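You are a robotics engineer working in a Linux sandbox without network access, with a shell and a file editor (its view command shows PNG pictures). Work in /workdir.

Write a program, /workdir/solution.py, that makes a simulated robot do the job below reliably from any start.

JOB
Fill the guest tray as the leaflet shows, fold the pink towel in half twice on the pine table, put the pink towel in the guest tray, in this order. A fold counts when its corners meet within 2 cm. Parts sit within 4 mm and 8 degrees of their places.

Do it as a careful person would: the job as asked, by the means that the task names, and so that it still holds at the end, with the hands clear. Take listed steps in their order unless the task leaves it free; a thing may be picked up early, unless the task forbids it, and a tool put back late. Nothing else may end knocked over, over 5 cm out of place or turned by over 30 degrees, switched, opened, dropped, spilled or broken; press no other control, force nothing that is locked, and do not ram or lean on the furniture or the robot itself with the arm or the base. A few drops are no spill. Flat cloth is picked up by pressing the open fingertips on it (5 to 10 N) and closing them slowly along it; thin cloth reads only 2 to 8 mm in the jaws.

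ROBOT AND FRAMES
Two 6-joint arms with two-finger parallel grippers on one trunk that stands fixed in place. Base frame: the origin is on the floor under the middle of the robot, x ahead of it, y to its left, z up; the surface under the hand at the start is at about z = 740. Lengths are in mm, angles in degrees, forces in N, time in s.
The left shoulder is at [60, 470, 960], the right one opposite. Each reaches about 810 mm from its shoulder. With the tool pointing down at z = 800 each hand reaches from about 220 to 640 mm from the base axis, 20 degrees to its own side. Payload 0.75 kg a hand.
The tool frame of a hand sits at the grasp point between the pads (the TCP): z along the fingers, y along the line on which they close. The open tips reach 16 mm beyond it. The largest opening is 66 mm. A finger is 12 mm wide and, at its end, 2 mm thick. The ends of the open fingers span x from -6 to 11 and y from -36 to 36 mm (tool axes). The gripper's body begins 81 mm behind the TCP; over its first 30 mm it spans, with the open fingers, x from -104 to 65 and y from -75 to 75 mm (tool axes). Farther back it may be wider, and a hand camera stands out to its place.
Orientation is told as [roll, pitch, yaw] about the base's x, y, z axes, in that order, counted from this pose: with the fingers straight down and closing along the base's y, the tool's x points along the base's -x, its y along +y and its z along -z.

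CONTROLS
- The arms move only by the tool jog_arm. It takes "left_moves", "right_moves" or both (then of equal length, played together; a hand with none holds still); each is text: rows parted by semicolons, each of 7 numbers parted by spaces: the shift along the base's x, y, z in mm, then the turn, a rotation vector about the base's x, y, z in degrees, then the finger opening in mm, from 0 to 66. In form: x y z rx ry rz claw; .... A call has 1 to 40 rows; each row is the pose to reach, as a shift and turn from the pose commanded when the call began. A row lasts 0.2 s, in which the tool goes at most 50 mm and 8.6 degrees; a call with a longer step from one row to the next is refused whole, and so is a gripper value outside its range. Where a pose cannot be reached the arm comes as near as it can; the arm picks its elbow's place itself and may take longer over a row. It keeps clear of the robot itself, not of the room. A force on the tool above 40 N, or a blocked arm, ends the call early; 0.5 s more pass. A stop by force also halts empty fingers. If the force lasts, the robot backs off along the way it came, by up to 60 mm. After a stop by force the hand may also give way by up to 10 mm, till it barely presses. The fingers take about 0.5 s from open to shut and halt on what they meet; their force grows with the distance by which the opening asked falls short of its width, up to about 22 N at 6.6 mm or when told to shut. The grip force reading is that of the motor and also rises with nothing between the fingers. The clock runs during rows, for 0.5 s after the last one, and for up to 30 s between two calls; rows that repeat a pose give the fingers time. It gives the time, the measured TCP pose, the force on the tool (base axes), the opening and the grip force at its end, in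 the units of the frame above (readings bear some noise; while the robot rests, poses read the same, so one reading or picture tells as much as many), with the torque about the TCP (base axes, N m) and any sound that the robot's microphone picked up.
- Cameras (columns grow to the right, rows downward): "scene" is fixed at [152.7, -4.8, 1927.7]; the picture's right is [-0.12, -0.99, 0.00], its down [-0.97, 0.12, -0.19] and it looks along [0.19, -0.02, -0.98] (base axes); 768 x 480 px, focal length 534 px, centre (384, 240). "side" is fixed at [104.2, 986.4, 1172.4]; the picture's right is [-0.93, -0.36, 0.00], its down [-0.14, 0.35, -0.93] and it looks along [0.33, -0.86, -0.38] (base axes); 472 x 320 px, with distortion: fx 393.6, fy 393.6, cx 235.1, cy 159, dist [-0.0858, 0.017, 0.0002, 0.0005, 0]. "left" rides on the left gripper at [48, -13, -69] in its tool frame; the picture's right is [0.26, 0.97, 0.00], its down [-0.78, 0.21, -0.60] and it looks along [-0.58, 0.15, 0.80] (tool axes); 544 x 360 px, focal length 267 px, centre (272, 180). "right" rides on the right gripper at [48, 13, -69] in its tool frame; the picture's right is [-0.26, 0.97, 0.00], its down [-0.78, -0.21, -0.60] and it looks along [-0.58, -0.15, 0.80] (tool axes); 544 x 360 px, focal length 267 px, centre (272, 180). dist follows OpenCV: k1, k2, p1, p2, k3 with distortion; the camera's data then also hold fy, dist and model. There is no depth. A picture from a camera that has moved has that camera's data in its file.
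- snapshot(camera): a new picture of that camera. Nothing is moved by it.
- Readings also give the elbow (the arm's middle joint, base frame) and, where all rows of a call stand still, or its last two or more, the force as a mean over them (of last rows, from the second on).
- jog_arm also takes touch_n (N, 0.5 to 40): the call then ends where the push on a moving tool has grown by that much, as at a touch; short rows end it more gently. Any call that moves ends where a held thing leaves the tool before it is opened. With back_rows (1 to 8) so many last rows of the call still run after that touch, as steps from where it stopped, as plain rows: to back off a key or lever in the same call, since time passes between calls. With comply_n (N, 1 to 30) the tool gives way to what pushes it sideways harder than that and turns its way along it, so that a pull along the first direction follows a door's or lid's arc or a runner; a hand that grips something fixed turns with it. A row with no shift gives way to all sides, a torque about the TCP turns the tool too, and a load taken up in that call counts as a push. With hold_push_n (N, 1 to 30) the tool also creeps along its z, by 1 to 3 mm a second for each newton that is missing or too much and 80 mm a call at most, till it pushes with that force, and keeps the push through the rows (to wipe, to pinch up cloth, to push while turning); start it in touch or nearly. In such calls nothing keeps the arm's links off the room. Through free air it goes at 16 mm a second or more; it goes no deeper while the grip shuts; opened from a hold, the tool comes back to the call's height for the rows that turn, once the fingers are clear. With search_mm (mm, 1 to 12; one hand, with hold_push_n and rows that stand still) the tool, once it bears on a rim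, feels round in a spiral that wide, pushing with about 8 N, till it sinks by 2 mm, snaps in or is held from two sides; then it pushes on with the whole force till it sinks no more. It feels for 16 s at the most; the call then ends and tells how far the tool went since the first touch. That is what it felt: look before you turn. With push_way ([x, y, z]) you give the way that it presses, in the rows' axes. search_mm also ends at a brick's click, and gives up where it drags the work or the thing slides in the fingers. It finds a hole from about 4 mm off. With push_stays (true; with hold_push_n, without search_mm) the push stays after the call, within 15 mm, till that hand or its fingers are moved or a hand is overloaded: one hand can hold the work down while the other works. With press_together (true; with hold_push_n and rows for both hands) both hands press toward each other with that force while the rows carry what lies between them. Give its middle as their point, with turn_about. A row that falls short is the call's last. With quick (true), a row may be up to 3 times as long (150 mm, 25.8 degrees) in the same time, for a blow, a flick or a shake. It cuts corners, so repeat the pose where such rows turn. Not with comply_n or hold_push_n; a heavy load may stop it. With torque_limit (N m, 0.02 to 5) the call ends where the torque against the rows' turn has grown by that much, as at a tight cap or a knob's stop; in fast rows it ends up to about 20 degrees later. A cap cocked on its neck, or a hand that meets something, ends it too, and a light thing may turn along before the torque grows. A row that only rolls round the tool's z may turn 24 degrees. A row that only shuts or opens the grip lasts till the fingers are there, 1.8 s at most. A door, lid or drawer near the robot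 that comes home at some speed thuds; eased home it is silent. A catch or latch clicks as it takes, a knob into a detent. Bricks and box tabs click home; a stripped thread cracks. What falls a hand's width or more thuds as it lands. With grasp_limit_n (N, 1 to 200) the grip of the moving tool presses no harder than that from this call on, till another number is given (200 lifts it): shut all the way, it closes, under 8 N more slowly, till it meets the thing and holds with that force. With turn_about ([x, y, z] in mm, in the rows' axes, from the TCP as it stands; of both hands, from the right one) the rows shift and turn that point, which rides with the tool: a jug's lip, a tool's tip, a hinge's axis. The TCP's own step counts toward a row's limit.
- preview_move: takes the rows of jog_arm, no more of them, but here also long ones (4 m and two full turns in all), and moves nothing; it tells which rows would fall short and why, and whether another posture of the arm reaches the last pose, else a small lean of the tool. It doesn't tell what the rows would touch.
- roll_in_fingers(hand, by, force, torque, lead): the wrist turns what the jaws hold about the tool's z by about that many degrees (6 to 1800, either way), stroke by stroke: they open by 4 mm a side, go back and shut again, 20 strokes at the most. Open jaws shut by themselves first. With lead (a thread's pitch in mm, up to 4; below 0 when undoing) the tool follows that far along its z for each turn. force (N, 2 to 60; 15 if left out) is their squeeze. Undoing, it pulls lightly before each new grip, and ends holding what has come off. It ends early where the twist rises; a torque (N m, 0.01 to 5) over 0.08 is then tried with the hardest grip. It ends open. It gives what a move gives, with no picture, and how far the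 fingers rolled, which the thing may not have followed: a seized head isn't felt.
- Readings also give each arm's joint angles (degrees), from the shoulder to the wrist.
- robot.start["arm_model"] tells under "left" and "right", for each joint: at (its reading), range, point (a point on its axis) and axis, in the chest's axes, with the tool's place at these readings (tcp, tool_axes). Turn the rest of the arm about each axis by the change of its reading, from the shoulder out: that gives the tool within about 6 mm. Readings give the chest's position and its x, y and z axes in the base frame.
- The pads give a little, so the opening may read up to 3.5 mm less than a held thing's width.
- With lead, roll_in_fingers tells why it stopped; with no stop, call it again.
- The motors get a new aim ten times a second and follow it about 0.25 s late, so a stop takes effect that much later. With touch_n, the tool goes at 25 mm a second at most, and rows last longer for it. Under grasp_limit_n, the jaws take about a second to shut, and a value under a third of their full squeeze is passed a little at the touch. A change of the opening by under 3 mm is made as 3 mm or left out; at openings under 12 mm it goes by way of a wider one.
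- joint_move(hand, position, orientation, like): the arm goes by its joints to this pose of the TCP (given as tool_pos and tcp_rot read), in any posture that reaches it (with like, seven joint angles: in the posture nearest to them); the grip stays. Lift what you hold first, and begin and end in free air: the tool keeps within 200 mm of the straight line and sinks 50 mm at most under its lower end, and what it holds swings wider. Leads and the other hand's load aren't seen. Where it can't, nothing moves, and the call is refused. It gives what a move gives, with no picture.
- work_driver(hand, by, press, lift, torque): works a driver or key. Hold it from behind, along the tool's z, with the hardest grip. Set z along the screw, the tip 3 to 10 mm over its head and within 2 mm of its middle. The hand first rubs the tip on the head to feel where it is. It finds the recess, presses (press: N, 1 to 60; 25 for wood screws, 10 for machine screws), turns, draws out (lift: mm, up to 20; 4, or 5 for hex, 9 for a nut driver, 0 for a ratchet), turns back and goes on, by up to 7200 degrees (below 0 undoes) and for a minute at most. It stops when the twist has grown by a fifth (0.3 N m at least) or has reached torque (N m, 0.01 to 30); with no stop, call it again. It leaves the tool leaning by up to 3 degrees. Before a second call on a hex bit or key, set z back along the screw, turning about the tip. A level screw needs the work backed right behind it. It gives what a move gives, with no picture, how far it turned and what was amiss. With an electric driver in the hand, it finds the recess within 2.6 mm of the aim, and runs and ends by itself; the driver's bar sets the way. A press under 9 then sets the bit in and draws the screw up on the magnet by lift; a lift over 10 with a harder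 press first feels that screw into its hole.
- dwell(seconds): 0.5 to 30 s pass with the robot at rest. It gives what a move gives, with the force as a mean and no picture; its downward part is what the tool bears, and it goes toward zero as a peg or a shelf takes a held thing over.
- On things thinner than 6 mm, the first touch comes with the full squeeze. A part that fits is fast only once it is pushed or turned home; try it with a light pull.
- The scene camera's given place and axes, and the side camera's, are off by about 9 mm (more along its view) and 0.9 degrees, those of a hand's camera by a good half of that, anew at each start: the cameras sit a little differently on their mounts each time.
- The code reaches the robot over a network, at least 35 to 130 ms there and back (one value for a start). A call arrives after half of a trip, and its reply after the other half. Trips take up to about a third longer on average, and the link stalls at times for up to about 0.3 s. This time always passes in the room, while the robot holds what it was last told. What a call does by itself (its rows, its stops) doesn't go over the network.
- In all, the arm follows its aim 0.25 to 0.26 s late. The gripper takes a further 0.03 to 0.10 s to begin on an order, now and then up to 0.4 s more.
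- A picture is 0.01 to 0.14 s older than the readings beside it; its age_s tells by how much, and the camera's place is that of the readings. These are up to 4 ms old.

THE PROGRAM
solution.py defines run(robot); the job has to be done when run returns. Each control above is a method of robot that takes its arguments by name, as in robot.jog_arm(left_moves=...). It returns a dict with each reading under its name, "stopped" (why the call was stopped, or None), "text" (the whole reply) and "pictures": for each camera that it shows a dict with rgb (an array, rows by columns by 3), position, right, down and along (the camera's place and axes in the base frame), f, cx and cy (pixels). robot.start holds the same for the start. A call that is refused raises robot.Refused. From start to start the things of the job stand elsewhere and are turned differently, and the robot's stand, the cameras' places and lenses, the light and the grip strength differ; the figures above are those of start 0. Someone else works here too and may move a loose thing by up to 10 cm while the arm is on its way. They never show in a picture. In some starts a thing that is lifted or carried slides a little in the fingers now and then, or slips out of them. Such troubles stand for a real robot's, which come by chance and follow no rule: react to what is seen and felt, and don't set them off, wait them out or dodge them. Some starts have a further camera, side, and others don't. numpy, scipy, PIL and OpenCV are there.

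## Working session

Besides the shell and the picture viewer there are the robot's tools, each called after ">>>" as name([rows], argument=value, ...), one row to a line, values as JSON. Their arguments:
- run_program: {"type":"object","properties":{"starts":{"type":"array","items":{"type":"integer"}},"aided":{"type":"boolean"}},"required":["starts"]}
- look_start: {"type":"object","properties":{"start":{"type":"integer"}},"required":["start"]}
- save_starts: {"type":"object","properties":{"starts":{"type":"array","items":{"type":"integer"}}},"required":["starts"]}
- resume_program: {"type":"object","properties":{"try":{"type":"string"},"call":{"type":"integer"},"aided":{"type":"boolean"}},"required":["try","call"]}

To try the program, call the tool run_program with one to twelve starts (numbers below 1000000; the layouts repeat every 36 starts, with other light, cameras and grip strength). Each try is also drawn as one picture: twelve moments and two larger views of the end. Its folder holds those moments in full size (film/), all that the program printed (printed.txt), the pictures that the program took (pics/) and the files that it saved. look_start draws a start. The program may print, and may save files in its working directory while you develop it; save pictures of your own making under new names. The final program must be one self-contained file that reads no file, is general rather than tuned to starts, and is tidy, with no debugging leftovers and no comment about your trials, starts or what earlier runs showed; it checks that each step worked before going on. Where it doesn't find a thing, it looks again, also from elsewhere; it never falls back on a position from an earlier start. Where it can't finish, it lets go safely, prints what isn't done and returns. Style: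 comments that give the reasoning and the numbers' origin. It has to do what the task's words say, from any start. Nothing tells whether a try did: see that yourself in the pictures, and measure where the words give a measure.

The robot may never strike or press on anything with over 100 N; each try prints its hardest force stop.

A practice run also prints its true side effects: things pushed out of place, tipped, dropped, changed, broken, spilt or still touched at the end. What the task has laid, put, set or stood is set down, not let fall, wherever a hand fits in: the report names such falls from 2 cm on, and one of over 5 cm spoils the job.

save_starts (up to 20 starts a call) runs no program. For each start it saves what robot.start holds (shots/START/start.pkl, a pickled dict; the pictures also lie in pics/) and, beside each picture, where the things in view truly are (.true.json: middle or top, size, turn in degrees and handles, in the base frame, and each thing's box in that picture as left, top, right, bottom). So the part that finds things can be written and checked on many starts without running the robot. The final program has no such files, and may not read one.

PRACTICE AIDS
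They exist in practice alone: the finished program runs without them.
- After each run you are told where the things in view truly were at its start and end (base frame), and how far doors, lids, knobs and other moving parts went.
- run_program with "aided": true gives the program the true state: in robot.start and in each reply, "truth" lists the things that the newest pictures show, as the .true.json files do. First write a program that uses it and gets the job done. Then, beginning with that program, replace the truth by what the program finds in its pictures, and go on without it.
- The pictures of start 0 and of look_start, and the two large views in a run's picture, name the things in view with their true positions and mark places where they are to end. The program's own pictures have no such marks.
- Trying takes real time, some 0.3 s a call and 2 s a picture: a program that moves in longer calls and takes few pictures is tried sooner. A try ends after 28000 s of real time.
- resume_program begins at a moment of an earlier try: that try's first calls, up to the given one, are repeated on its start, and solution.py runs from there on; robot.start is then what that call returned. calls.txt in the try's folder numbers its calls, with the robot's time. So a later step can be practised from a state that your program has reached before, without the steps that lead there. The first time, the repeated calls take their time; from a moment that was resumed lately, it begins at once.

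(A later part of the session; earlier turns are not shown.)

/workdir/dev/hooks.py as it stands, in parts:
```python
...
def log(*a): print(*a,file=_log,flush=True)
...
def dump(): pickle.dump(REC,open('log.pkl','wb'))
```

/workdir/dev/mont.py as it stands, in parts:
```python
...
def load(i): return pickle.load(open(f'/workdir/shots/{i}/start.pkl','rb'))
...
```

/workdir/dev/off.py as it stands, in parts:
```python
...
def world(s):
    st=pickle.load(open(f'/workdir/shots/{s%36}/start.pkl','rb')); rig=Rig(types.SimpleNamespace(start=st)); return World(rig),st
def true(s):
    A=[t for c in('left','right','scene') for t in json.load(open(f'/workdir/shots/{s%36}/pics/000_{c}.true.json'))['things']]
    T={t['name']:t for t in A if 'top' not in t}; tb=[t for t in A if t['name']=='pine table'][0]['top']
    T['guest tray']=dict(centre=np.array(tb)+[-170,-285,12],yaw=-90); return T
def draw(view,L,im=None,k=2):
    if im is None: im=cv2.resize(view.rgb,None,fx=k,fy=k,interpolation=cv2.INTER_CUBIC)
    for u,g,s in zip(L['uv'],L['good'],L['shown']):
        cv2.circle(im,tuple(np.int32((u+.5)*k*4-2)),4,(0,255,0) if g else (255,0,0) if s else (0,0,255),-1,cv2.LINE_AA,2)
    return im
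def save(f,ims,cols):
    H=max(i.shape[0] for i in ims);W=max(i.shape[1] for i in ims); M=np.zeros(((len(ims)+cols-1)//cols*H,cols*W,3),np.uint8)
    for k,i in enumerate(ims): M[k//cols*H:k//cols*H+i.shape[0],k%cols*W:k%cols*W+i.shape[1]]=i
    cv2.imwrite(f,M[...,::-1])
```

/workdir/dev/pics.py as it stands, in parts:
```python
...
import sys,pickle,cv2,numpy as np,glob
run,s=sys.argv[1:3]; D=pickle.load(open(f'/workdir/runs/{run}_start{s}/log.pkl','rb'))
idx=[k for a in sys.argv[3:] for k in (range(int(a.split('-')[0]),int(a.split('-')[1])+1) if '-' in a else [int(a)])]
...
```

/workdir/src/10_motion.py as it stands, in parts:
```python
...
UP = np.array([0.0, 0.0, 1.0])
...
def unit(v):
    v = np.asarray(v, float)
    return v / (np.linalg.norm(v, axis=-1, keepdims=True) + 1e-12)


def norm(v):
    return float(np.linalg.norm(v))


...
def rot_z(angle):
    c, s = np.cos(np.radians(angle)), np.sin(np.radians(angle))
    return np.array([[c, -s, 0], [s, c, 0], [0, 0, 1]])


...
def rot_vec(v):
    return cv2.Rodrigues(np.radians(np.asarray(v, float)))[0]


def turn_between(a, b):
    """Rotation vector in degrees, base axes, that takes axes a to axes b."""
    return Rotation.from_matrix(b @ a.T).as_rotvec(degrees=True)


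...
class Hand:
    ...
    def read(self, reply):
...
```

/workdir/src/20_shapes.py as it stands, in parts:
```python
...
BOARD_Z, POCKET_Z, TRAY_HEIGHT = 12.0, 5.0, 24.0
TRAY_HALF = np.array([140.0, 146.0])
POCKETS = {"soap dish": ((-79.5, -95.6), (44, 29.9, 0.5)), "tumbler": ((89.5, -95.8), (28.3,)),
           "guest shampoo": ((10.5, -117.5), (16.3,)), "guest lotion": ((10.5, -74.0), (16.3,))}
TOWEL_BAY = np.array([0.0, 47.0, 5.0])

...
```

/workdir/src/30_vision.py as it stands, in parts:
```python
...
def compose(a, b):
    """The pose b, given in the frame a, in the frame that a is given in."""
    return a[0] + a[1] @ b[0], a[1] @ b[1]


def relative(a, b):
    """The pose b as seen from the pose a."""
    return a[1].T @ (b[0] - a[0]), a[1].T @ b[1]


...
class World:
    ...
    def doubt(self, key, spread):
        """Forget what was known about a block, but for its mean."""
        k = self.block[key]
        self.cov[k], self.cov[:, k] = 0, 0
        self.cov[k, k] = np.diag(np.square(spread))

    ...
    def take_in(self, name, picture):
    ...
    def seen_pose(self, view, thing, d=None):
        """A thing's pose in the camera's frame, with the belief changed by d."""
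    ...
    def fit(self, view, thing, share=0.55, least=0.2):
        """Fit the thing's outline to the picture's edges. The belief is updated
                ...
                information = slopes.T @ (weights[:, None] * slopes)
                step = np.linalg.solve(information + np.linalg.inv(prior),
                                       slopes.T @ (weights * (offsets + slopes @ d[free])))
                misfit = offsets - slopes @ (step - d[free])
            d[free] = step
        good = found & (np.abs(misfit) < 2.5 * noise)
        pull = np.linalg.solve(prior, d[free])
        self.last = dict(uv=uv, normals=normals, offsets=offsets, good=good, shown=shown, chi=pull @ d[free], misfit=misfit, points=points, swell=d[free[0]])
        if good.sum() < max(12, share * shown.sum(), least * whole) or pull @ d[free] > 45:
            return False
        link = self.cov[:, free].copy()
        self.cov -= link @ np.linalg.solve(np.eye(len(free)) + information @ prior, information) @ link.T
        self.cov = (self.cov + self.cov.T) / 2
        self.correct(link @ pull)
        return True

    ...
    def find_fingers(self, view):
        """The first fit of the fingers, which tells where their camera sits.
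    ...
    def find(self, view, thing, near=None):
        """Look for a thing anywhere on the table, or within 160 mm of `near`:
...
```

View /workdir/view/a.png

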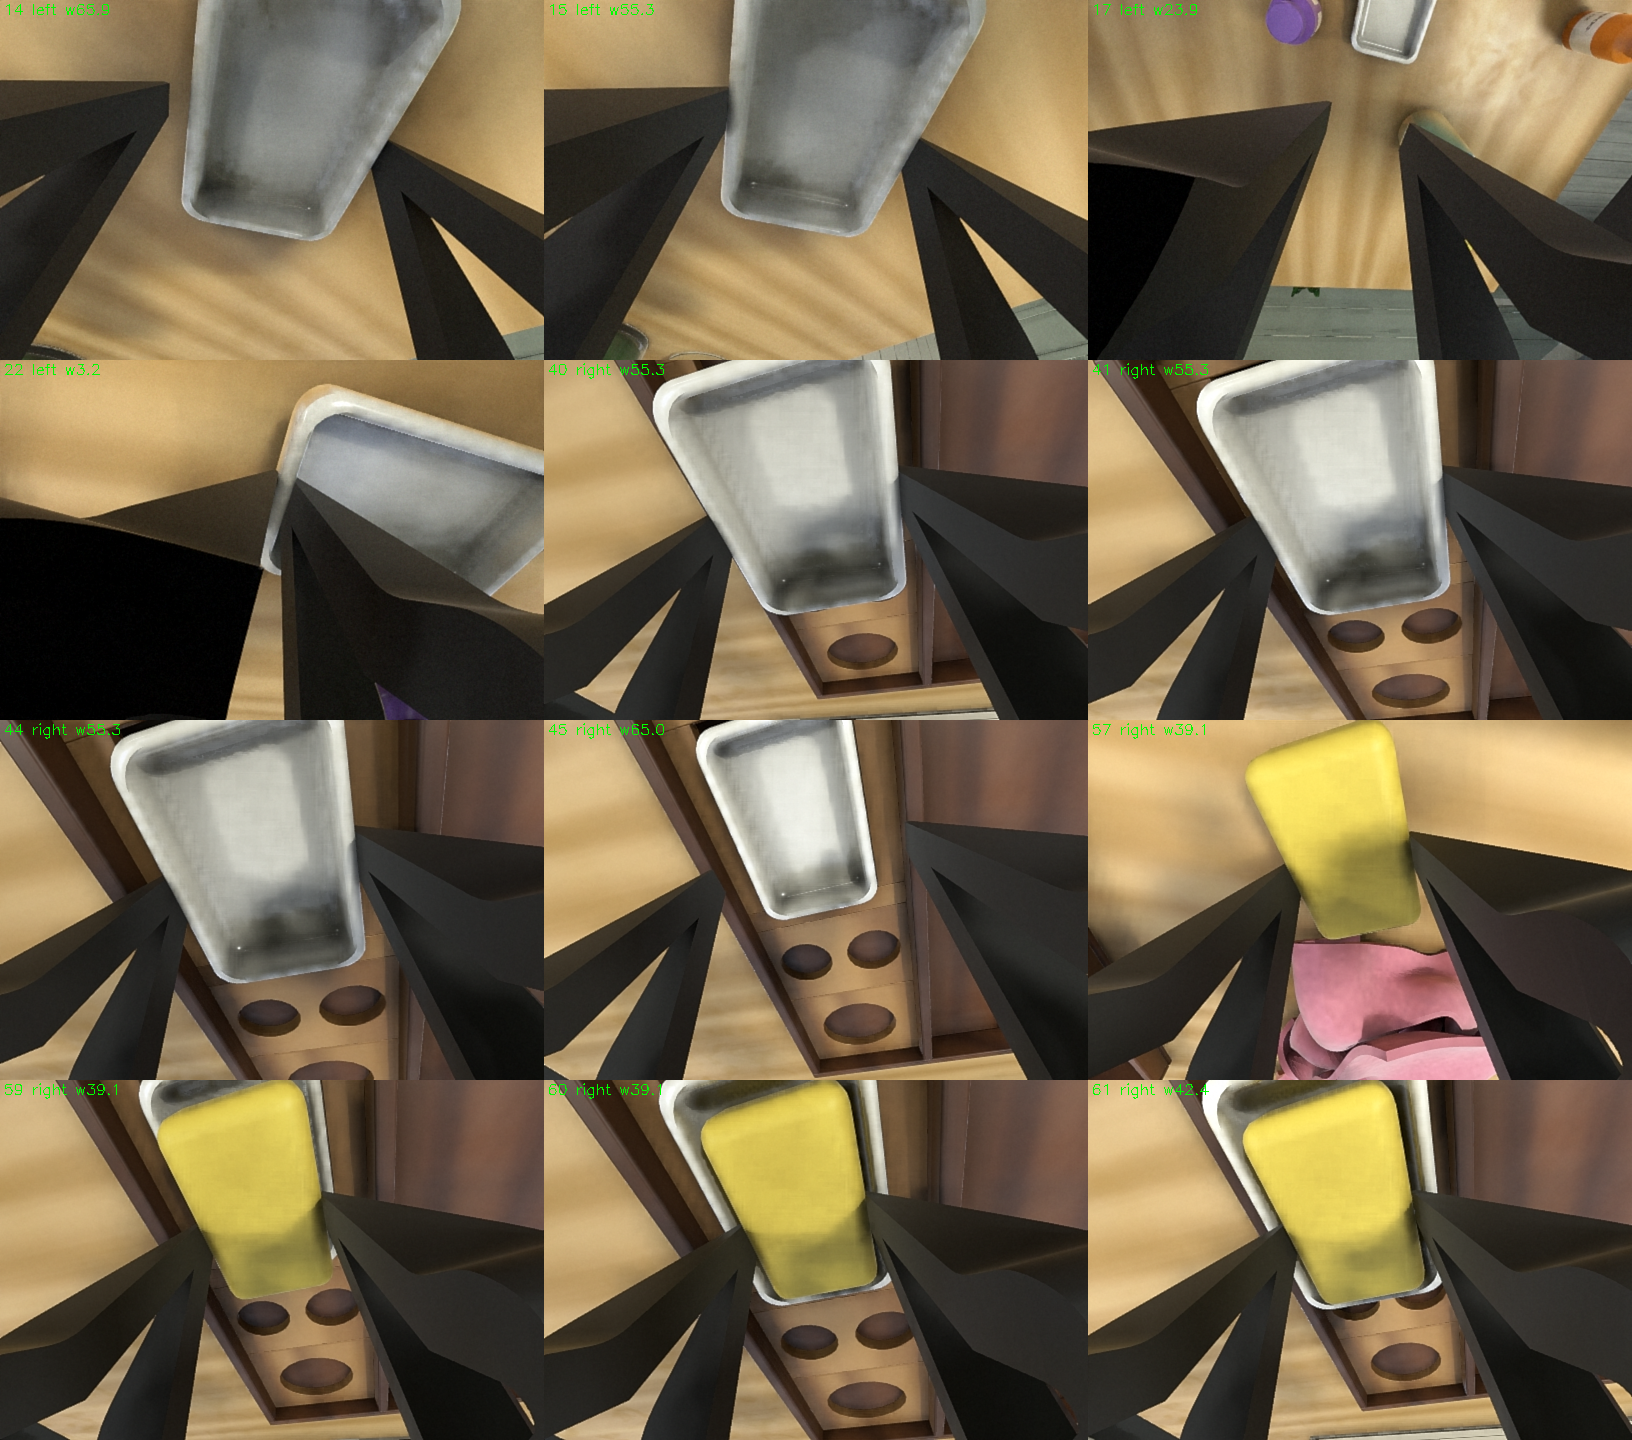

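```bash
cd /workdir && awk '/LOOK 21 /{p=1} /LOOK 32 /{p=0} p' runs/011_start3/log.txt | grep -v "guest soap\|tumbler\|lotion\|shampoo" | head -60; python3 - <<'E'
import pickle
D=pickle.load(open('/workdir/runs/011_start3/log.pkl','rb'))
for k in range(23,39): print(k,[(t['centre'],t['yaw'],t.get('tilt')) for t in D[k]['truth'] if t['name'] in('soap dish','guest tray') and 'centre' in t])
E
sed -n 28,42p runs/011_start0/calls.txt | cut -c1-220
```

```text
LOOK 21 right t=62.5
   fit soap dish True 84/85/91 chi 4.9 sd 0.68 err [ 2.9 -2.1  0.3] yaw -0.2 tilt 0.3/0
LOOK 22 right t=67.4
   fit soap dish True 72/73/92 chi 4.0 sd 0.50 err [ 2.7 -1.6  1.3] yaw -0.3 tilt 1.2/0
LOOK 23 right t=73.3
   fit guest tray True 181/193/384 chi 3.2 sd 0.46 err [ 4.5 -3.9 -0.5] yaw -0.1 tilt 0.3/0
   fit soap dish True 48/48/91 chi 3.1 sd 0.60 err [ 1.1 -3.2  3.7] yaw -0.4 tilt 0.1/1
LOOK 24 right t=74.7
   fit guest tray True 192/199/359 chi 3.7 sd 0.47 err [ 4.8 -4.1 -0.4] yaw -0.1 tilt 0.3/0
   fit soap dish True 67/67/91 chi 2.5 sd 0.61 err [-0.2 -3.3  2.6] yaw -0.2 tilt 0.3/1
   above [-0.3  0.4 10.2]
LOOK 25 right t=79.1
   fit guest tray False 204/208/357 chi 2.0 sd 0.51 
   fit soap dish False 25/66/92 chi 22.3 sd 0.61 
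   fit soap dish True 67/67/101 chi 1.7 sd 0.69 err [ 0.8 -3.   2.4] yaw 0.1 tilt 4.0/5
   down [2.5 0.5 5.3]
LOOK 26 right t=80.2
   fit guest tray True 176/176/331 chi 1.5 sd 0.56 err [ 3.9 -4.1 -0.4] yaw -0.1 tilt 0.3/0
   fit soap dish True 65/68/100 chi 4.9 sd 0.67 err [ 0.6 -2.9  1.7] yaw -0.2 tilt 1.0/2
   above [-1.3  1.5  8.6]
LOOK 27 right t=84.2
   fit guest tray False 174/174/322 chi 1.3 sd 0.51 
   fit soap dish False 31/68/99 chi 25.0 sd 0.74 
   fit soap dish True 64/69/100 chi 0.4 sd 0.42 err [-1.  -3.9  2.8] yaw -0.2 tilt 5.0/5
   down [-0.2  1.8  5.8]
LOOK 28 right t=85.2
   fit guest tray False 127/127/302 chi 1.7 sd 0.48 
   fit soap dish True 63/72/100 chi 4.2 sd 0.76 err [-0.8 -3.1  2.4] yaw -0.8 tilt 1.0/2
   above [2.1 0.1 9.7]
LOOK 29 right t=88.4
   fit guest tray False 129/129/293 chi 1.4 sd 0.48 
   fit soap dish False 26/74/99 chi 9.1 sd 0.70 
   fit soap dish True 67/73/102 chi 0.3 sd 0.42 err [-0.6 -3.6  2.2] yaw 0.0 tilt 5.0/5
   down [ 3.1 -0.1  6.1]
LOOK 30 right t=89.5
   fit guest tray False 92/92/283 chi 2.1 sd 0.51 
   fit soap dish True 73/79/102 chi 4.0 sd 0.67 err [-0.1 -3.6  1.8] yaw 0.1 tilt 0.3/1
   above [-1.3 -0.8  9.7]
LOOK 31 right t=93.4
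   fit guest tray False 102/102/279 chi 1.3 sd 0.53 
   fit soap dish False 46/76/102 chi 13.9 sd 0.71 
   fit soap dish True 70/78/103 chi 0.6 sd 0.47 err [ 0.4 -3.1  2. ] yaw -0.6 tilt 4.4/5
   down [ 2.  -1.5  5.9]
23 [([367.0, -530.0, 784.0], 90.0, 1), ([445.0, -435.0, 752.0], -90.0, 0)]
24 [([369.0, -531.0, 761.0], 90.0, 1), ([445.0, -435.0, 752.0], -90.0, 0)]
25 [([371.0, -531.0, 758.0], 90.0, 5), ([446.0, -435.0, 752.0], -90.0, 0)]
26 [([370.0, -530.0, 762.0], 90.0, 2), ([446.0, -435.0, 752.0], -90.0, 0)]
27 [([370.0, -529.0, 758.0], 90.0, 5), ([446.0, -435.0, 752.0], -90.0, 0)]
28 [([373.0, -530.0, 762.0], 91.0, 2), ([446.0, -435.0, 752.0], -90.0, 0)]
29 [([373.0, -531.0, 759.0], 90.0, 5), ([446.0, -435.0, 752.0], -90.0, 0)]
30 [([369.0, -529.0, 762.0], 90.0, 1), ([446.0, -435.0, 752.0], -90.0, 0)]
31 [([371.0, -533.0, 759.0], 91.0, 5), ([446.0, -435.0, 752.0], -90.0, 0)]
32 [([372.0, -529.0, 763.0], 91.0, 2), ([446.0, -435.0, 752.0], -90.0, 0)]
33 [([374.0, -530.0, 759.0], 91.0, 5), ([446.0, -435.0, 752.0], -90.0, 0)]
34 [([370.0, -532.0, 763.0], 90.0, 2), ([446.0, -435.0, 752.0], -90.0, 0)]
35 [([371.0, -533.0, 757.0], 90.0, 2), ([447.0, -435.0, 752.0], -90.0, 0)]
36 [([367.0, -528.0, 762.0], 90.0, 1), ([447.0, -434.0, 752.0], -90.0, 0)]
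37 [([370.0, -530.0, 757.0], 89.0, 2), ([447.0, -434.0, 752.0], -90.0, 0)]
38 [([372.0, -531.0, 763.0], 90.0, 1), ([447.0, -434.0, 752.0], -90.0, 0)]
28 33.9 s snapshot
29 34.9 s jog_arm
30 35.8 s jog_arm
31 37.2 s jog_arm
32 38.0 s jog_arm
33 38.9 s jog_arm
34 39.0 s snapshot
35 43.2 s jog_arm
36 43.3 s snapshot
37 45.9 s jog_arm
38 47.5 s jog_arm
39 48.6 s jog_arm
40 48.7 s snapshot
41 51.7 s jog_arm
42 52.6 s joint_move
```

```bash
cd /workdir && sed -i 's/if good.sum() < max(12, share \* shown.sum(), least \* whole) or/if good.sum() < max(12, share * shown.sum(), min(least * whole, 70)) or/' src/30_vision.py && cat > dev/rp.py <<'E'
exec(open('/workdir/dev/off.py').read())
def tpose(t):
    h={'soap dish':10,'guest soap':12,'tumbler':44,'guest tray':12}.get(t['name'],39.5)
    return np.array(t['centre'],float)-h*UP, rot_z(t['yaw']+90)
def frame(run,s,k,D=None):
    """a World set to the read camera pose and the true things"""
    W,st=world(s); D=D or pickle.load(open(f'/workdir/runs/{run}_start{s}/log.pkl','rb')); d=D[k]; h=W.cameras[d['cam']].holder
    W.take_in(d['cam'],st['pictures'][d['cam']])
    for j in range(k+1):
        for t in D[j]['truth']:
            if 'top' not in t and t['name'] in W.things: W.things[t['name']].local=tpose(t)
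    if h: h.q=d['q']; h.width=d['width']
    return W,W.take_in(d['cam'],d['pic']),D
E
cat > dev/t19.py <<'E'
exec(open('dev/rp.py').read())
def replay(run,s,upto):
    W,st=world(s); D=pickle.load(open(f'runs/{run}_start{s}/log.pkl','rb')); done=set()
    for k,d in enumerate(D[:upto]):
        h=W.cameras[d['cam']].holder
        if h: h.q=d['q']; h.width=d['width']
        v=W.take_in(d['cam'],d['pic'])
        if h and h not in done and W.find_fingers(v): done.add(h)
        for n,t in W.things.items():
            ok=W.find(v,t) if t.local is None and not h else t.local is not None and W.fit(v,t,least=.35)
    return W,D
ims=[]
for s,ks in ((3,(23,24,26,28,30,32,34)),(0,(40,41,43,44,45)),(8,(23,24,26,28,30,32))):
    W0,D=replay('011',s,12)
    for k in ks:
        W=copy.deepcopy(W0); d=D[k]; h=W.rig.right; h.q=d['q']; h.width=d['width']; v=W.take_in('right',d['pic'])
        T={t['name']:t for t in d['truth'] if 'top' not in t}; tray,dish=W.things['guest tray'],W.things['soap dish']
        rel=relative(tpose(T['guest tray']),tpose(T['soap dish'])); dish.local=compose(tray.local,rel)
        W.cov[:]=0; W.doubt(tray,(4,4,4,1,1,1)); W.doubt(dish,(4,4,4,2,2,2))
        ok=[W.fit(v,tray,least=.1)]; L1=W.last; dish.local=compose(tray.local,rel); ok+=[W.fit(v,dish)]; L2=W.last
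        r2=relative(tray.local,dish.local); print(s,k,ok,'err',r2[0]+r2[1][:,2]*10-rel[0]-10*UP,'tilt',turn_between(rel[1],r2[1]),T['soap dish']['tilt'],'swell',round(L1['swell'],2),round(L2['swell'],2),'true',rel[0],'sd',np.sqrt(np.diag(W.cov)[W.block[dish]])[:3])
        if k in (24,41,45): ims.append(draw(v,L2,draw(v,L1,k=1.5),k=1.5))
save('view/a.png',ims,2)
E
python3 dev/t19.py
```

```text
3 23 [True, True] err [-3.18  0.27  2.45] tilt [-0.69 -0.43 -0.52] 1 swell 0.23 0.54 true [-78. -95.  34.] sd [0.16 0.12 0.44]
3 24 [True, True] err [-4.51  0.56  1.79] tilt [-0.46 -0.22  0.09] 1 swell 0.27 0.86 true [-76. -96.  11.] sd [0.21 0.14 0.44]
3 26 [True, True] err [-2.96  1.32  1.11] tilt [-0.43 -1.61 -0.18] 2 swell 0.36 1.04 true [-76. -95.  12.] sd [0.26 0.14 0.44]
3 28 [True, True] err [-3.77  1.26  1.48] tilt [-0.75 -1.17 -0.95] 2 swell 0.42 0.97 true [-73. -95.  12.] sd [0.22 0.15 0.45]
3 30 [True, True] err [-3.85  0.39  1.49] tilt [-0.25 -1.05  0.12] 1 swell 0.41 0.79 true [-77. -94.  12.] sd [0.14 0.16 0.43]
3 32 [True, True] err [-4.21  0.78  1.75] tilt [-0.36 -1.59 -0.55] 2 swell 0.27 0.78 true [-74. -94.  13.] sd [0.15 0.16 0.44]
3 34 [False, True] err [-0.25  0.56  6.15] tilt [-0.35 -0.43 -0.24] 2 swell 0.2 0.65 true [-76. -97.  13.] sd [0.13 0.17 0.43]
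0 40 [True, True] err [0.27 1.43 3.16] tilt [-0.72  0.09 -0.7 ] 1 swell -0.54 0.56 true [-76. -96.  38.] sd [0.18 0.12 0.41]
0 41 [True, True] err [-4.16  0.91  1.58] tilt [-0.49 -0.06 -0.61] 0 swell 0.28 0.62 true [-79. -96.  13.] sd [0.16 0.14 0.42]
0 43 [True, True] err [-3.88  0.23  1.75] tilt [-0.27 -1.56 -0.62] 2 swell 0.36 0.75 true [-75. -95.  13.] sd [0.19 0.14 0.41]
0 44 [True, True] err [-3.8   0.62  1.66] tilt [-0.26 -0.29 -0.32] 1 swell 0.36 0.95 true [-76. -96.   6.] sd [0.2  0.14 0.4 ]
0 45 [True, True] err [-3.86  0.63  2.06] tilt [-0.92  0.35 -0.09] 0 swell 0.31 0.95 true [-76. -96.   5.] sd [0.23 0.23 0.79]
8 23 [True, True] err [-5.8  -0.11  2.31] tilt [-0.68 -0.45  0.04] 0 swell 0.11 0.33 true [-76. -92.  37.] sd [0.61 0.15 0.59]
8 24 [True, True] err [-3.79  0.21  1.18] tilt [-0.86  1.14 -0.7 ] 0 swell 0.01 0.99 true [-77. -93.  14.] sd [0.21 0.14 0.47]
8 26 [True, True] err [-3.43  0.16  1.19] tilt [ 0.01 -1.11 -0.7 ] 2 swell 0.07 0.87 true [-77. -95.  12.] sd [0.3  0.13 0.51]
8 28 [True, True] err [-4.67  0.33  0.59] tilt [-0.28 -1.19 -0.33] 2 swell 0.13 1.07 true [-72. -95.  12.] sd [0.34 0.14 0.52]
8 30 [True, True] err [-4.56  0.59  1.52] tilt [-0.22 -0.81 -0.14] 1 swell 0.18 0.49 true [-76. -95.  13.] sd [0.42 0.15 0.65]
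8 32 [True, True] err [-5.23  0.35  3.49] tilt [-0.38  0.05  0.12] 0 swell 0.15 0.46 true [-77. -96.   5.] sd [0.47 0.25 1.12]
```

View /workdir/view/a.png

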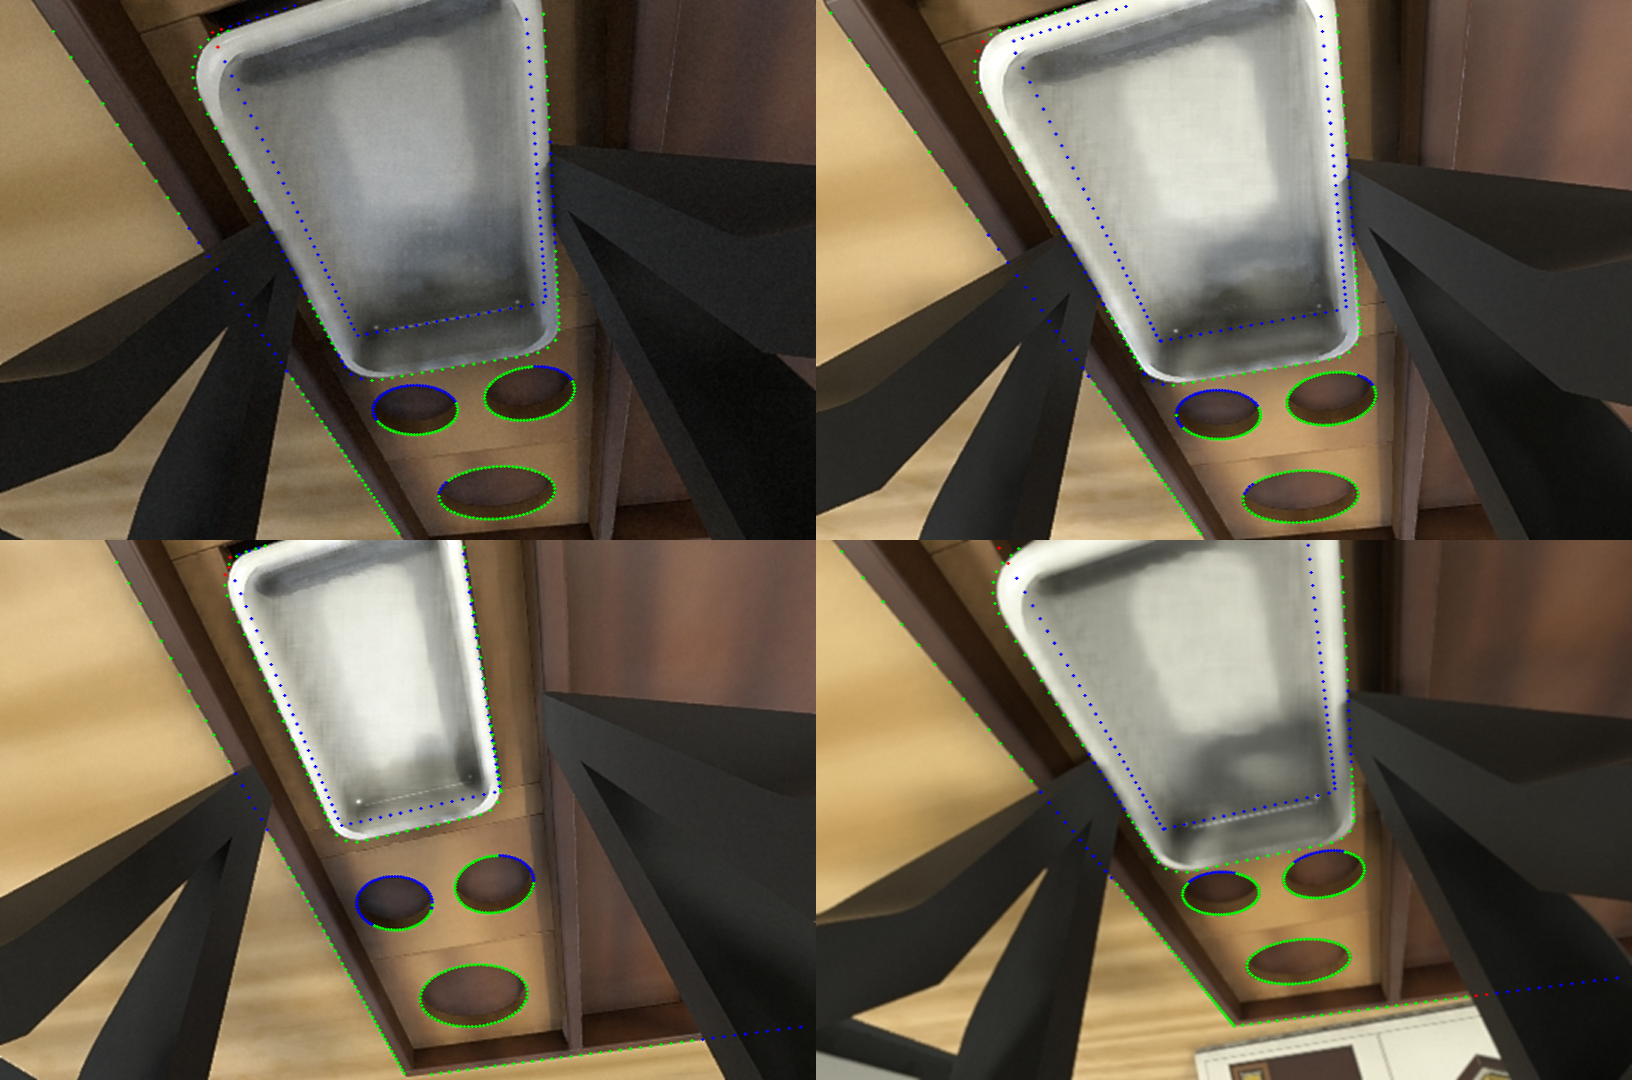

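```bash
cd /workdir && python3 - <<'E'
import cv2,pickle,numpy as np
D=pickle.load(open('/workdir/runs/010_start0/log.pkl','rb'))
ims=[d['pic']['rgb'][...,::-1] for d in D if d['cam']=='right']
cv2.imwrite('view/a.png',np.vstack([np.hstack(ims[:3]),np.hstack(ims[3:5]+[ims[0]*0])]))
E
python3 - <<'E'
import json
A=json.load(open('/workdir/shots/0/pics/000_scene.true.json'))['things']
for t in A: print(t)
E
```

```text
{'name': 'soap dish', 'centre': [553.0, 412.0, 750.0], 'size': [56.0, 85.0, 20.0], 'yaw': -57.0, 'tilt': 0, 'foot_top_z': [740.0, 760.0], 'box': [166, 172, 198, 208]}
{'name': 'guest soap', 'centre': [324.0, 491.0, 752.0], 'size': [40.0, 66.0, 24.0], 'yaw': -140.0, 'tilt': 0, 'foot_top_z': [740.0, 764.0], 'box': [135, 280, 171, 313]}
{'name': 'tumbler', 'centre': [402.0, 358.0, 784.0], 'size': [56.0, 55.0, 88.0], 'yaw': -111.0, 'tilt': 0, 'foot_top_z': [740.0, 828.0], 'box': [187, 235, 225, 267]}
{'name': 'guest lotion', 'centre': [524.0, 261.0, 780.0], 'size': [30.0, 30.0, 79.0], 'yaw': 113.0, 'tilt': 0, 'foot_top_z': [740.0, 819.0], 'box': [239, 183, 259, 204]}
{'name': 'guest shampoo', 'centre': [289.0, 252.0, 780.0], 'size': [30.0, 30.0, 79.0], 'yaw': 27.0, 'tilt': 0, 'foot_top_z': [740.0, 819.0], 'box': [251, 291, 271, 307]}
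{'name': 'pink towel', 'centre': [425.0, 7.0, 761.0], 'corners': [[366.0, 114.0, 758.0], [331.0, -71.0, 752.0], [562.0, -88.0, 743.0], [490.0, 88.0, 743.0]], 'top_z': 802.0, 'own_corners': [[326.0, -53.0, 743.0], [418.0, -70.0, 750.0], [562.0, -88.0, 743.0], [343.0, -20.0, 802.0]], 'lies_open': 0.28, 'box': [322, 164, 406, 265]}
{'name': 'pine table', 'top': [565.0, -50.0, 740.0], 'size': [1380.0, 700.0], 'yaw': -90.0}
{'name': 'guest tray', 'top': [395.0, -288.0, 745.0], 'size': [184.0, 266.0], 'yaw': -90.0}
{'name': 'guest tray', 'centre': [395.0, -335.0, 752.0], 'size': [292.0, 280.0, 24.0], 'yaw': -90.0, 'tilt': 0, 'foot_top_z': [740.0, 764.0], 'box': [447, 152, 599, 284]}
```

View /workdir/view/a.png

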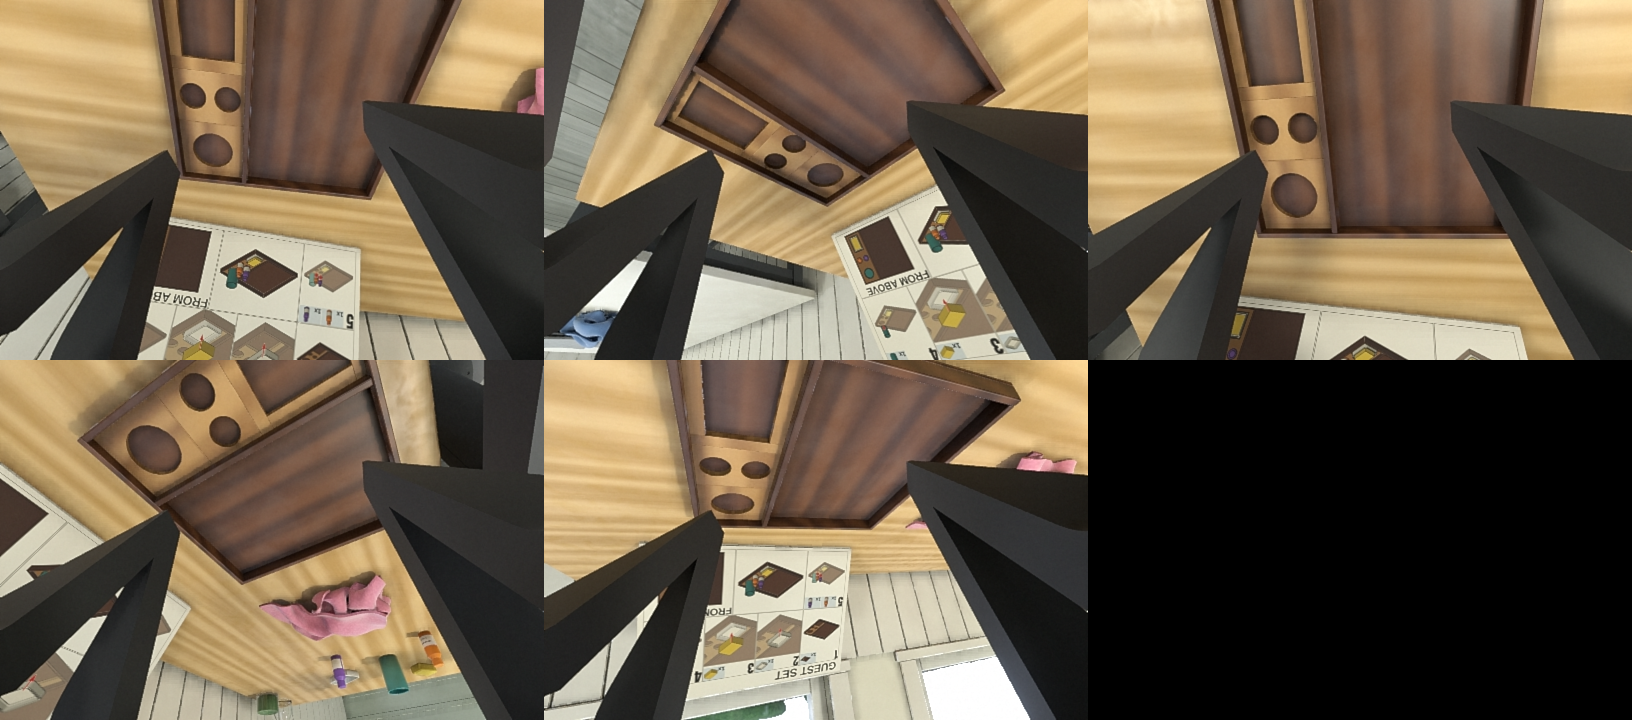

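```bash
cd /workdir && cat > dev/cal_tray.py <<'E'
exec(open('dev/rp.py').read())
F=[]
for run,ss in (('010',(0,1,2,3,5,6,8,9,13,16,19,24)),('011',(0,3,8))):
  for s in ss:
    W,st=world(s); D=pickle.load(open(f'runs/{run}_start{s}/log.pkl','rb')); done=set(); tray=W.things['guest tray']
    for k,d in enumerate(D[:50]):
        h=W.cameras[d['cam']].holder
        if h and h.name=='left': continue
        if h: h.q=d['q']; h.width=d['width']
        v=W.take_in(d['cam'],d['pic'])
        if h and h not in done and W.find_fingers(v): done.add(h)
        if tray.local is None: W.find(v,tray); continue
        for t in d['truth']:
            if t['name']=='soap dish': W.things['soap dish'].local=tpose(t)
        if not W.fit(v,tray,least=.1): continue
        W2=copy.deepcopy(W); W2.cov[:]=0; t2=W2.things['guest tray']; W2.doubt(t2,(5,5,5,1,1,1)); v2=W2.take_in(d['cam'],d['pic'])
        if not W2.fit(v2,t2,least=.1): continue
        L=W2.last; g=L['good']
        F.append(dict(s=s,scene=not h,pose=W2.seen_pose(v2,t2),f=v.f,c=v.centre,P=L['points'][g],n=L['normals'][g],uv=(L['uv']+L['normals']*L['offsets'][:,None])[g]))
pickle.dump(F,open('view/trayF.pkl','wb')); print(len(F))
E
time python3 dev/cal_tray.py
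cat > dev/cal_tray2.py <<'E'
exec(open('dev/rp.py').read())
F=pickle.load(open('view/trayF.pkl','rb'))
names=['board','H','swO','swP','swBot','f','cx','cy','dxlo','dxhi','dylo','dyhi']+[a+b for a in 'tsl' for b in 'xyr']
def model(fr,th):
    P=fr['P'].copy(); T=dict(zip(names,th)); pk=np.abs(P[:,2]-BOARD_Z)<.01; sw=np.where(pk,T['swP'],T['swO'])+(P[:,2]<1)*T['swBot']
    Q=P.copy(); Q[pk,2]+=T['board']; Q[~pk,2]+=T['H']*P[~pk,2]/24
    d=pk&(P[:,0]<-20); m,sz=POCKETS['soap dish']
    Q[d&(P[:,0]<m[0]-sz[0]+.1),0]+=T['dxlo']; Q[d&(P[:,0]>m[0]+sz[0]-.1),0]+=T['dxhi']; Q[d&(P[:,1]<m[1]-sz[1]+.1),1]+=T['dylo']; Q[d&(P[:,1]>m[1]+sz[1]-.1),1]+=T['dyhi']
    for a,n in zip('tsl',('tumbler','guest shampoo','guest lotion')):
        m,sz=POCKETS[n]; r=P[:,:2]-m; k=pk&(np.linalg.norm(r,axis=1)<sz[0]+1); Q[k,:2]+=[T[a+'x'],T[a+'y']]+unit(r[k])*T[a+'r']
    return Q,sw,T
def res(fr,th,d):
    Q,sw,T=model(fr,th); p,A=fr['pose']; S=Q@(rot_vec(d[3:])@A).T+p+d[:3]
    uv=S[:,:2]/S[:,2:]*fr['f']*(1+T['f']/100)+fr['c']+[T['cx'],T['cy']]
    return (((uv-fr['uv'])*fr['n']).sum(1)+sw)/0.4/np.sqrt(max(1,len(Q)/40))
def solve(Fs,fixed=()):
    H=np.diag([1e8 if n in fixed else .01 for n in names]); b=np.zeros(len(names)); th=np.zeros(len(names))
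    for fr in Fs:
        r=res(fr,th,np.zeros(6)); J=np.array([(res(fr,th+.01*e,np.zeros(6))-r)/.01 for e in np.eye(len(th))]).T; K=np.array([(res(fr,th,.01*e)-r)/.01 for e in np.eye(6)]).T
        M=np.eye(len(r))-K@np.linalg.solve(K.T@K+np.diag([.01]*3+[.3]*3),K.T); H+=J.T@M@J; b+=J.T@M@r
    th=-np.linalg.solve(H,b); sd=np.sqrt(np.diag(np.linalg.inv(H))); print(len(Fs),' '.join('%s %.2f(%.2f)'%x for x in zip(names,th,sd) if x[0] not in fixed))
solve(F); solve(F,('f','cx','cy')); solve([f for f in F if not f['scene']],('f','cx','cy')); solve([f for f in F if f['scene']],('f','cx','cy','H','board','swP'))
E
python3 dev/cal_tray2.py
```

```text
142
142 board 0.08(0.38) H -0.58(0.38) swO 0.04(0.06) swP -0.13(0.02) swBot -0.11(0.07) f -0.12(0.13) cx 0.93(0.15) cy 1.40(0.35) dxlo 0.49(0.10) dxhi 1.09(0.07) dylo -0.54(0.07) dyhi -0.27(0.08) tx 0.13(0.08) ty -0.33(0.06) tr 0.12(0.03) sx 0.87(0.06) sy -0.19(0.06) sr 0.09(0.03) lx 0.80(0.06) ly -0.57(0.06) lr 0.16(0.03)
142 board -0.00(0.37) H -0.64(0.37) swO -0.03(0.05) swP -0.14(0.02) swBot 0.00(0.07) dxlo 0.45(0.09) dxhi 1.08(0.07) dylo -0.44(0.06) dyhi -0.06(0.07) tx 0.21(0.08) ty -0.19(0.05) tr 0.15(0.03) sx 0.89(0.06) sy -0.07(0.05) sr 0.14(0.03) lx 0.84(0.06) ly -0.36(0.05) lr 0.20(0.03)
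111 board 0.76(0.41) H 0.26(0.41) swO -0.23(0.08) swP -0.34(0.03) swBot -0.31(0.11) dxlo 0.56(0.11) dxhi 1.26(0.08) dylo -0.47(0.07) dyhi 0.23(0.08) tx 0.15(0.09) ty -0.04(0.06) tr 0.38(0.04) sx 0.85(0.07) sy 0.05(0.06) sr 0.33(0.03) lx 0.80(0.07) ly -0.20(0.06) lr 0.38(0.03)
31 swO -0.09(0.09) swBot 0.25(0.09) dxlo 0.25(0.26) dxhi 1.12(0.19) dylo -0.66(0.24) dyhi -0.18(0.19) tx -0.26(0.19) ty -0.17(0.19) tr -0.07(0.07) sx 0.84(0.16) sy -0.11(0.21) sr -0.11(0.08) lx 0.72(0.15) ly -0.44(0.18) lr 0.02(0.08)
real	0m48.763s
user	0m48.105s
sys	0m0.779s
```

```bash
cd /workdir && python3 - <<'E'
p='src/20_shapes.py'; s=open(p).read()
a=s.index('POCKETS = {'); b=s.index('TOWEL_BAY')
s=s[:a]+'''POCKETS = {"soap dish": ((-78.7, -95.9), (44.2, 30, 0.5)), "tumbler": ((89.7, -95.9), (28.4,)),
           "guest shampoo": ((11.4, -117.5), (16.4,)), "guest lotion": ((11.4, -74.3), (16.4,))}
'''+s[b:]
open(p,'w').write(s)
E
cat > dev/cal_dish.py <<'E'
exec(open('dev/t19.py').read().split('ims=[]')[0])
F=[]; ims=[]
for s,ks in ((3,range(23,40)),(0,(40,41,42,43,44,45)),(8,range(23,33))):
    W0,D=replay('011',s,12)
    for k in ks:
        W=copy.deepcopy(W0); d=D[k]; h=W.rig.right; h.q=d['q']; h.width=d['width']; v=W.take_in('right',d['pic'])
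        T={t['name']:t for t in d['truth'] if 'top' not in t}; tray,dish=W.things['guest tray'],W.things['soap dish']
        rel=relative(tpose(T['guest tray']),tpose(T['soap dish'])); dish.local=compose(tray.local,rel)
        W.cov[:]=0; W.doubt(tray,(4,4,4,1,1,1)); W.doubt(dish,(4,4,4,3,3,2))
        if not W.fit(v,tray,least=.1) or W.last['good'].sum()<150: continue
        dish.local=compose(tray.local,rel)
        if not W.fit(v,dish): continue
        L=W.last; g=L['good']; r2=relative(tray.local,dish.local); print(s,k,r2[0]+r2[1][:,2]*10-rel[0]-10*UP,T['soap dish']['tilt'],T['soap dish']['yaw'],T['soap dish']['size'])
        F.append(dict(pose=W.seen_pose(v,dish),tray=W.seen_pose(v,tray),rel=rel,f=v.f,c=v.centre,P=L['points'][g],n=L['normals'][g],uv=(L['uv']+L['normals']*L['offsets'][:,None])[g]))
        if (s,k) in ((3,23),(8,23)): ims.append(draw(v,L,k=3)[:800,300:1250])
pickle.dump(F,open('view/dishF.pkl','wb')); save('view/a.png',ims,2)
E
python3 dev/cal_dish.py
```

```text
3 23 [-1.61  0.15  2.07] 1 90.0 [56.0, 85.0, 20.0]
3 24 [-2.96  0.44  1.49] 1 90.0 [56.0, 85.0, 20.0]
3 25 [-1.73  0.99  1.61] 5 90.0 [56.0, 85.0, 20.0]
3 26 [-1.47  1.07  0.72] 2 90.0 [56.0, 85.0, 20.0]
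3 27 [-3.42  0.29  2.32] 5 90.0 [56.0, 85.0, 20.0]
0 40 [1.02 1.17 2.6 ] 1 -90.0 [56.0, 85.0, 20.0]
0 41 [-2.62  0.75  1.29] 0 -89.0 [56.0, 85.0, 20.0]
0 42 [-2.29  0.04  1.26] 5 -89.0 [56.0, 85.0, 20.0]
0 43 [-2.45  0.04  1.45] 2 -89.0 [56.0, 85.0, 20.0]
0 45 [-2.22  0.39  1.49] 0 -90.0 [56.0, 85.0, 20.0]
8 24 [-2.21  0.07  0.87] 0 -90.0 [56.0, 85.0, 20.0]
8 25 [-0.66  0.6   0.36] 5 -90.0 [56.0, 85.0, 20.0]
8 26 [-1.87  0.01  0.87] 2 -90.0 [56.0, 85.0, 20.0]
8 27 [-2.52  0.4   1.36] 5 -90.0 [56.0, 85.0, 20.0]
8 28 [-4.31  0.2   1.06] 2 -90.0 [56.0, 85.0, 20.0]
8 29 [-3.58 -0.14  1.46] 5 -90.0 [56.0, 85.0, 20.0]
8 30 [-3.01  0.39  1.12] 1 -90.0 [56.0, 85.0, 20.0]
8 31 [-1.45  0.3   1.15] 0 -90.0 [56.0, 85.0, 20.0]
8 32 [-3.66  0.16  3.  ] 0 -90.0 [56.0, 85.0, 20.0]
```

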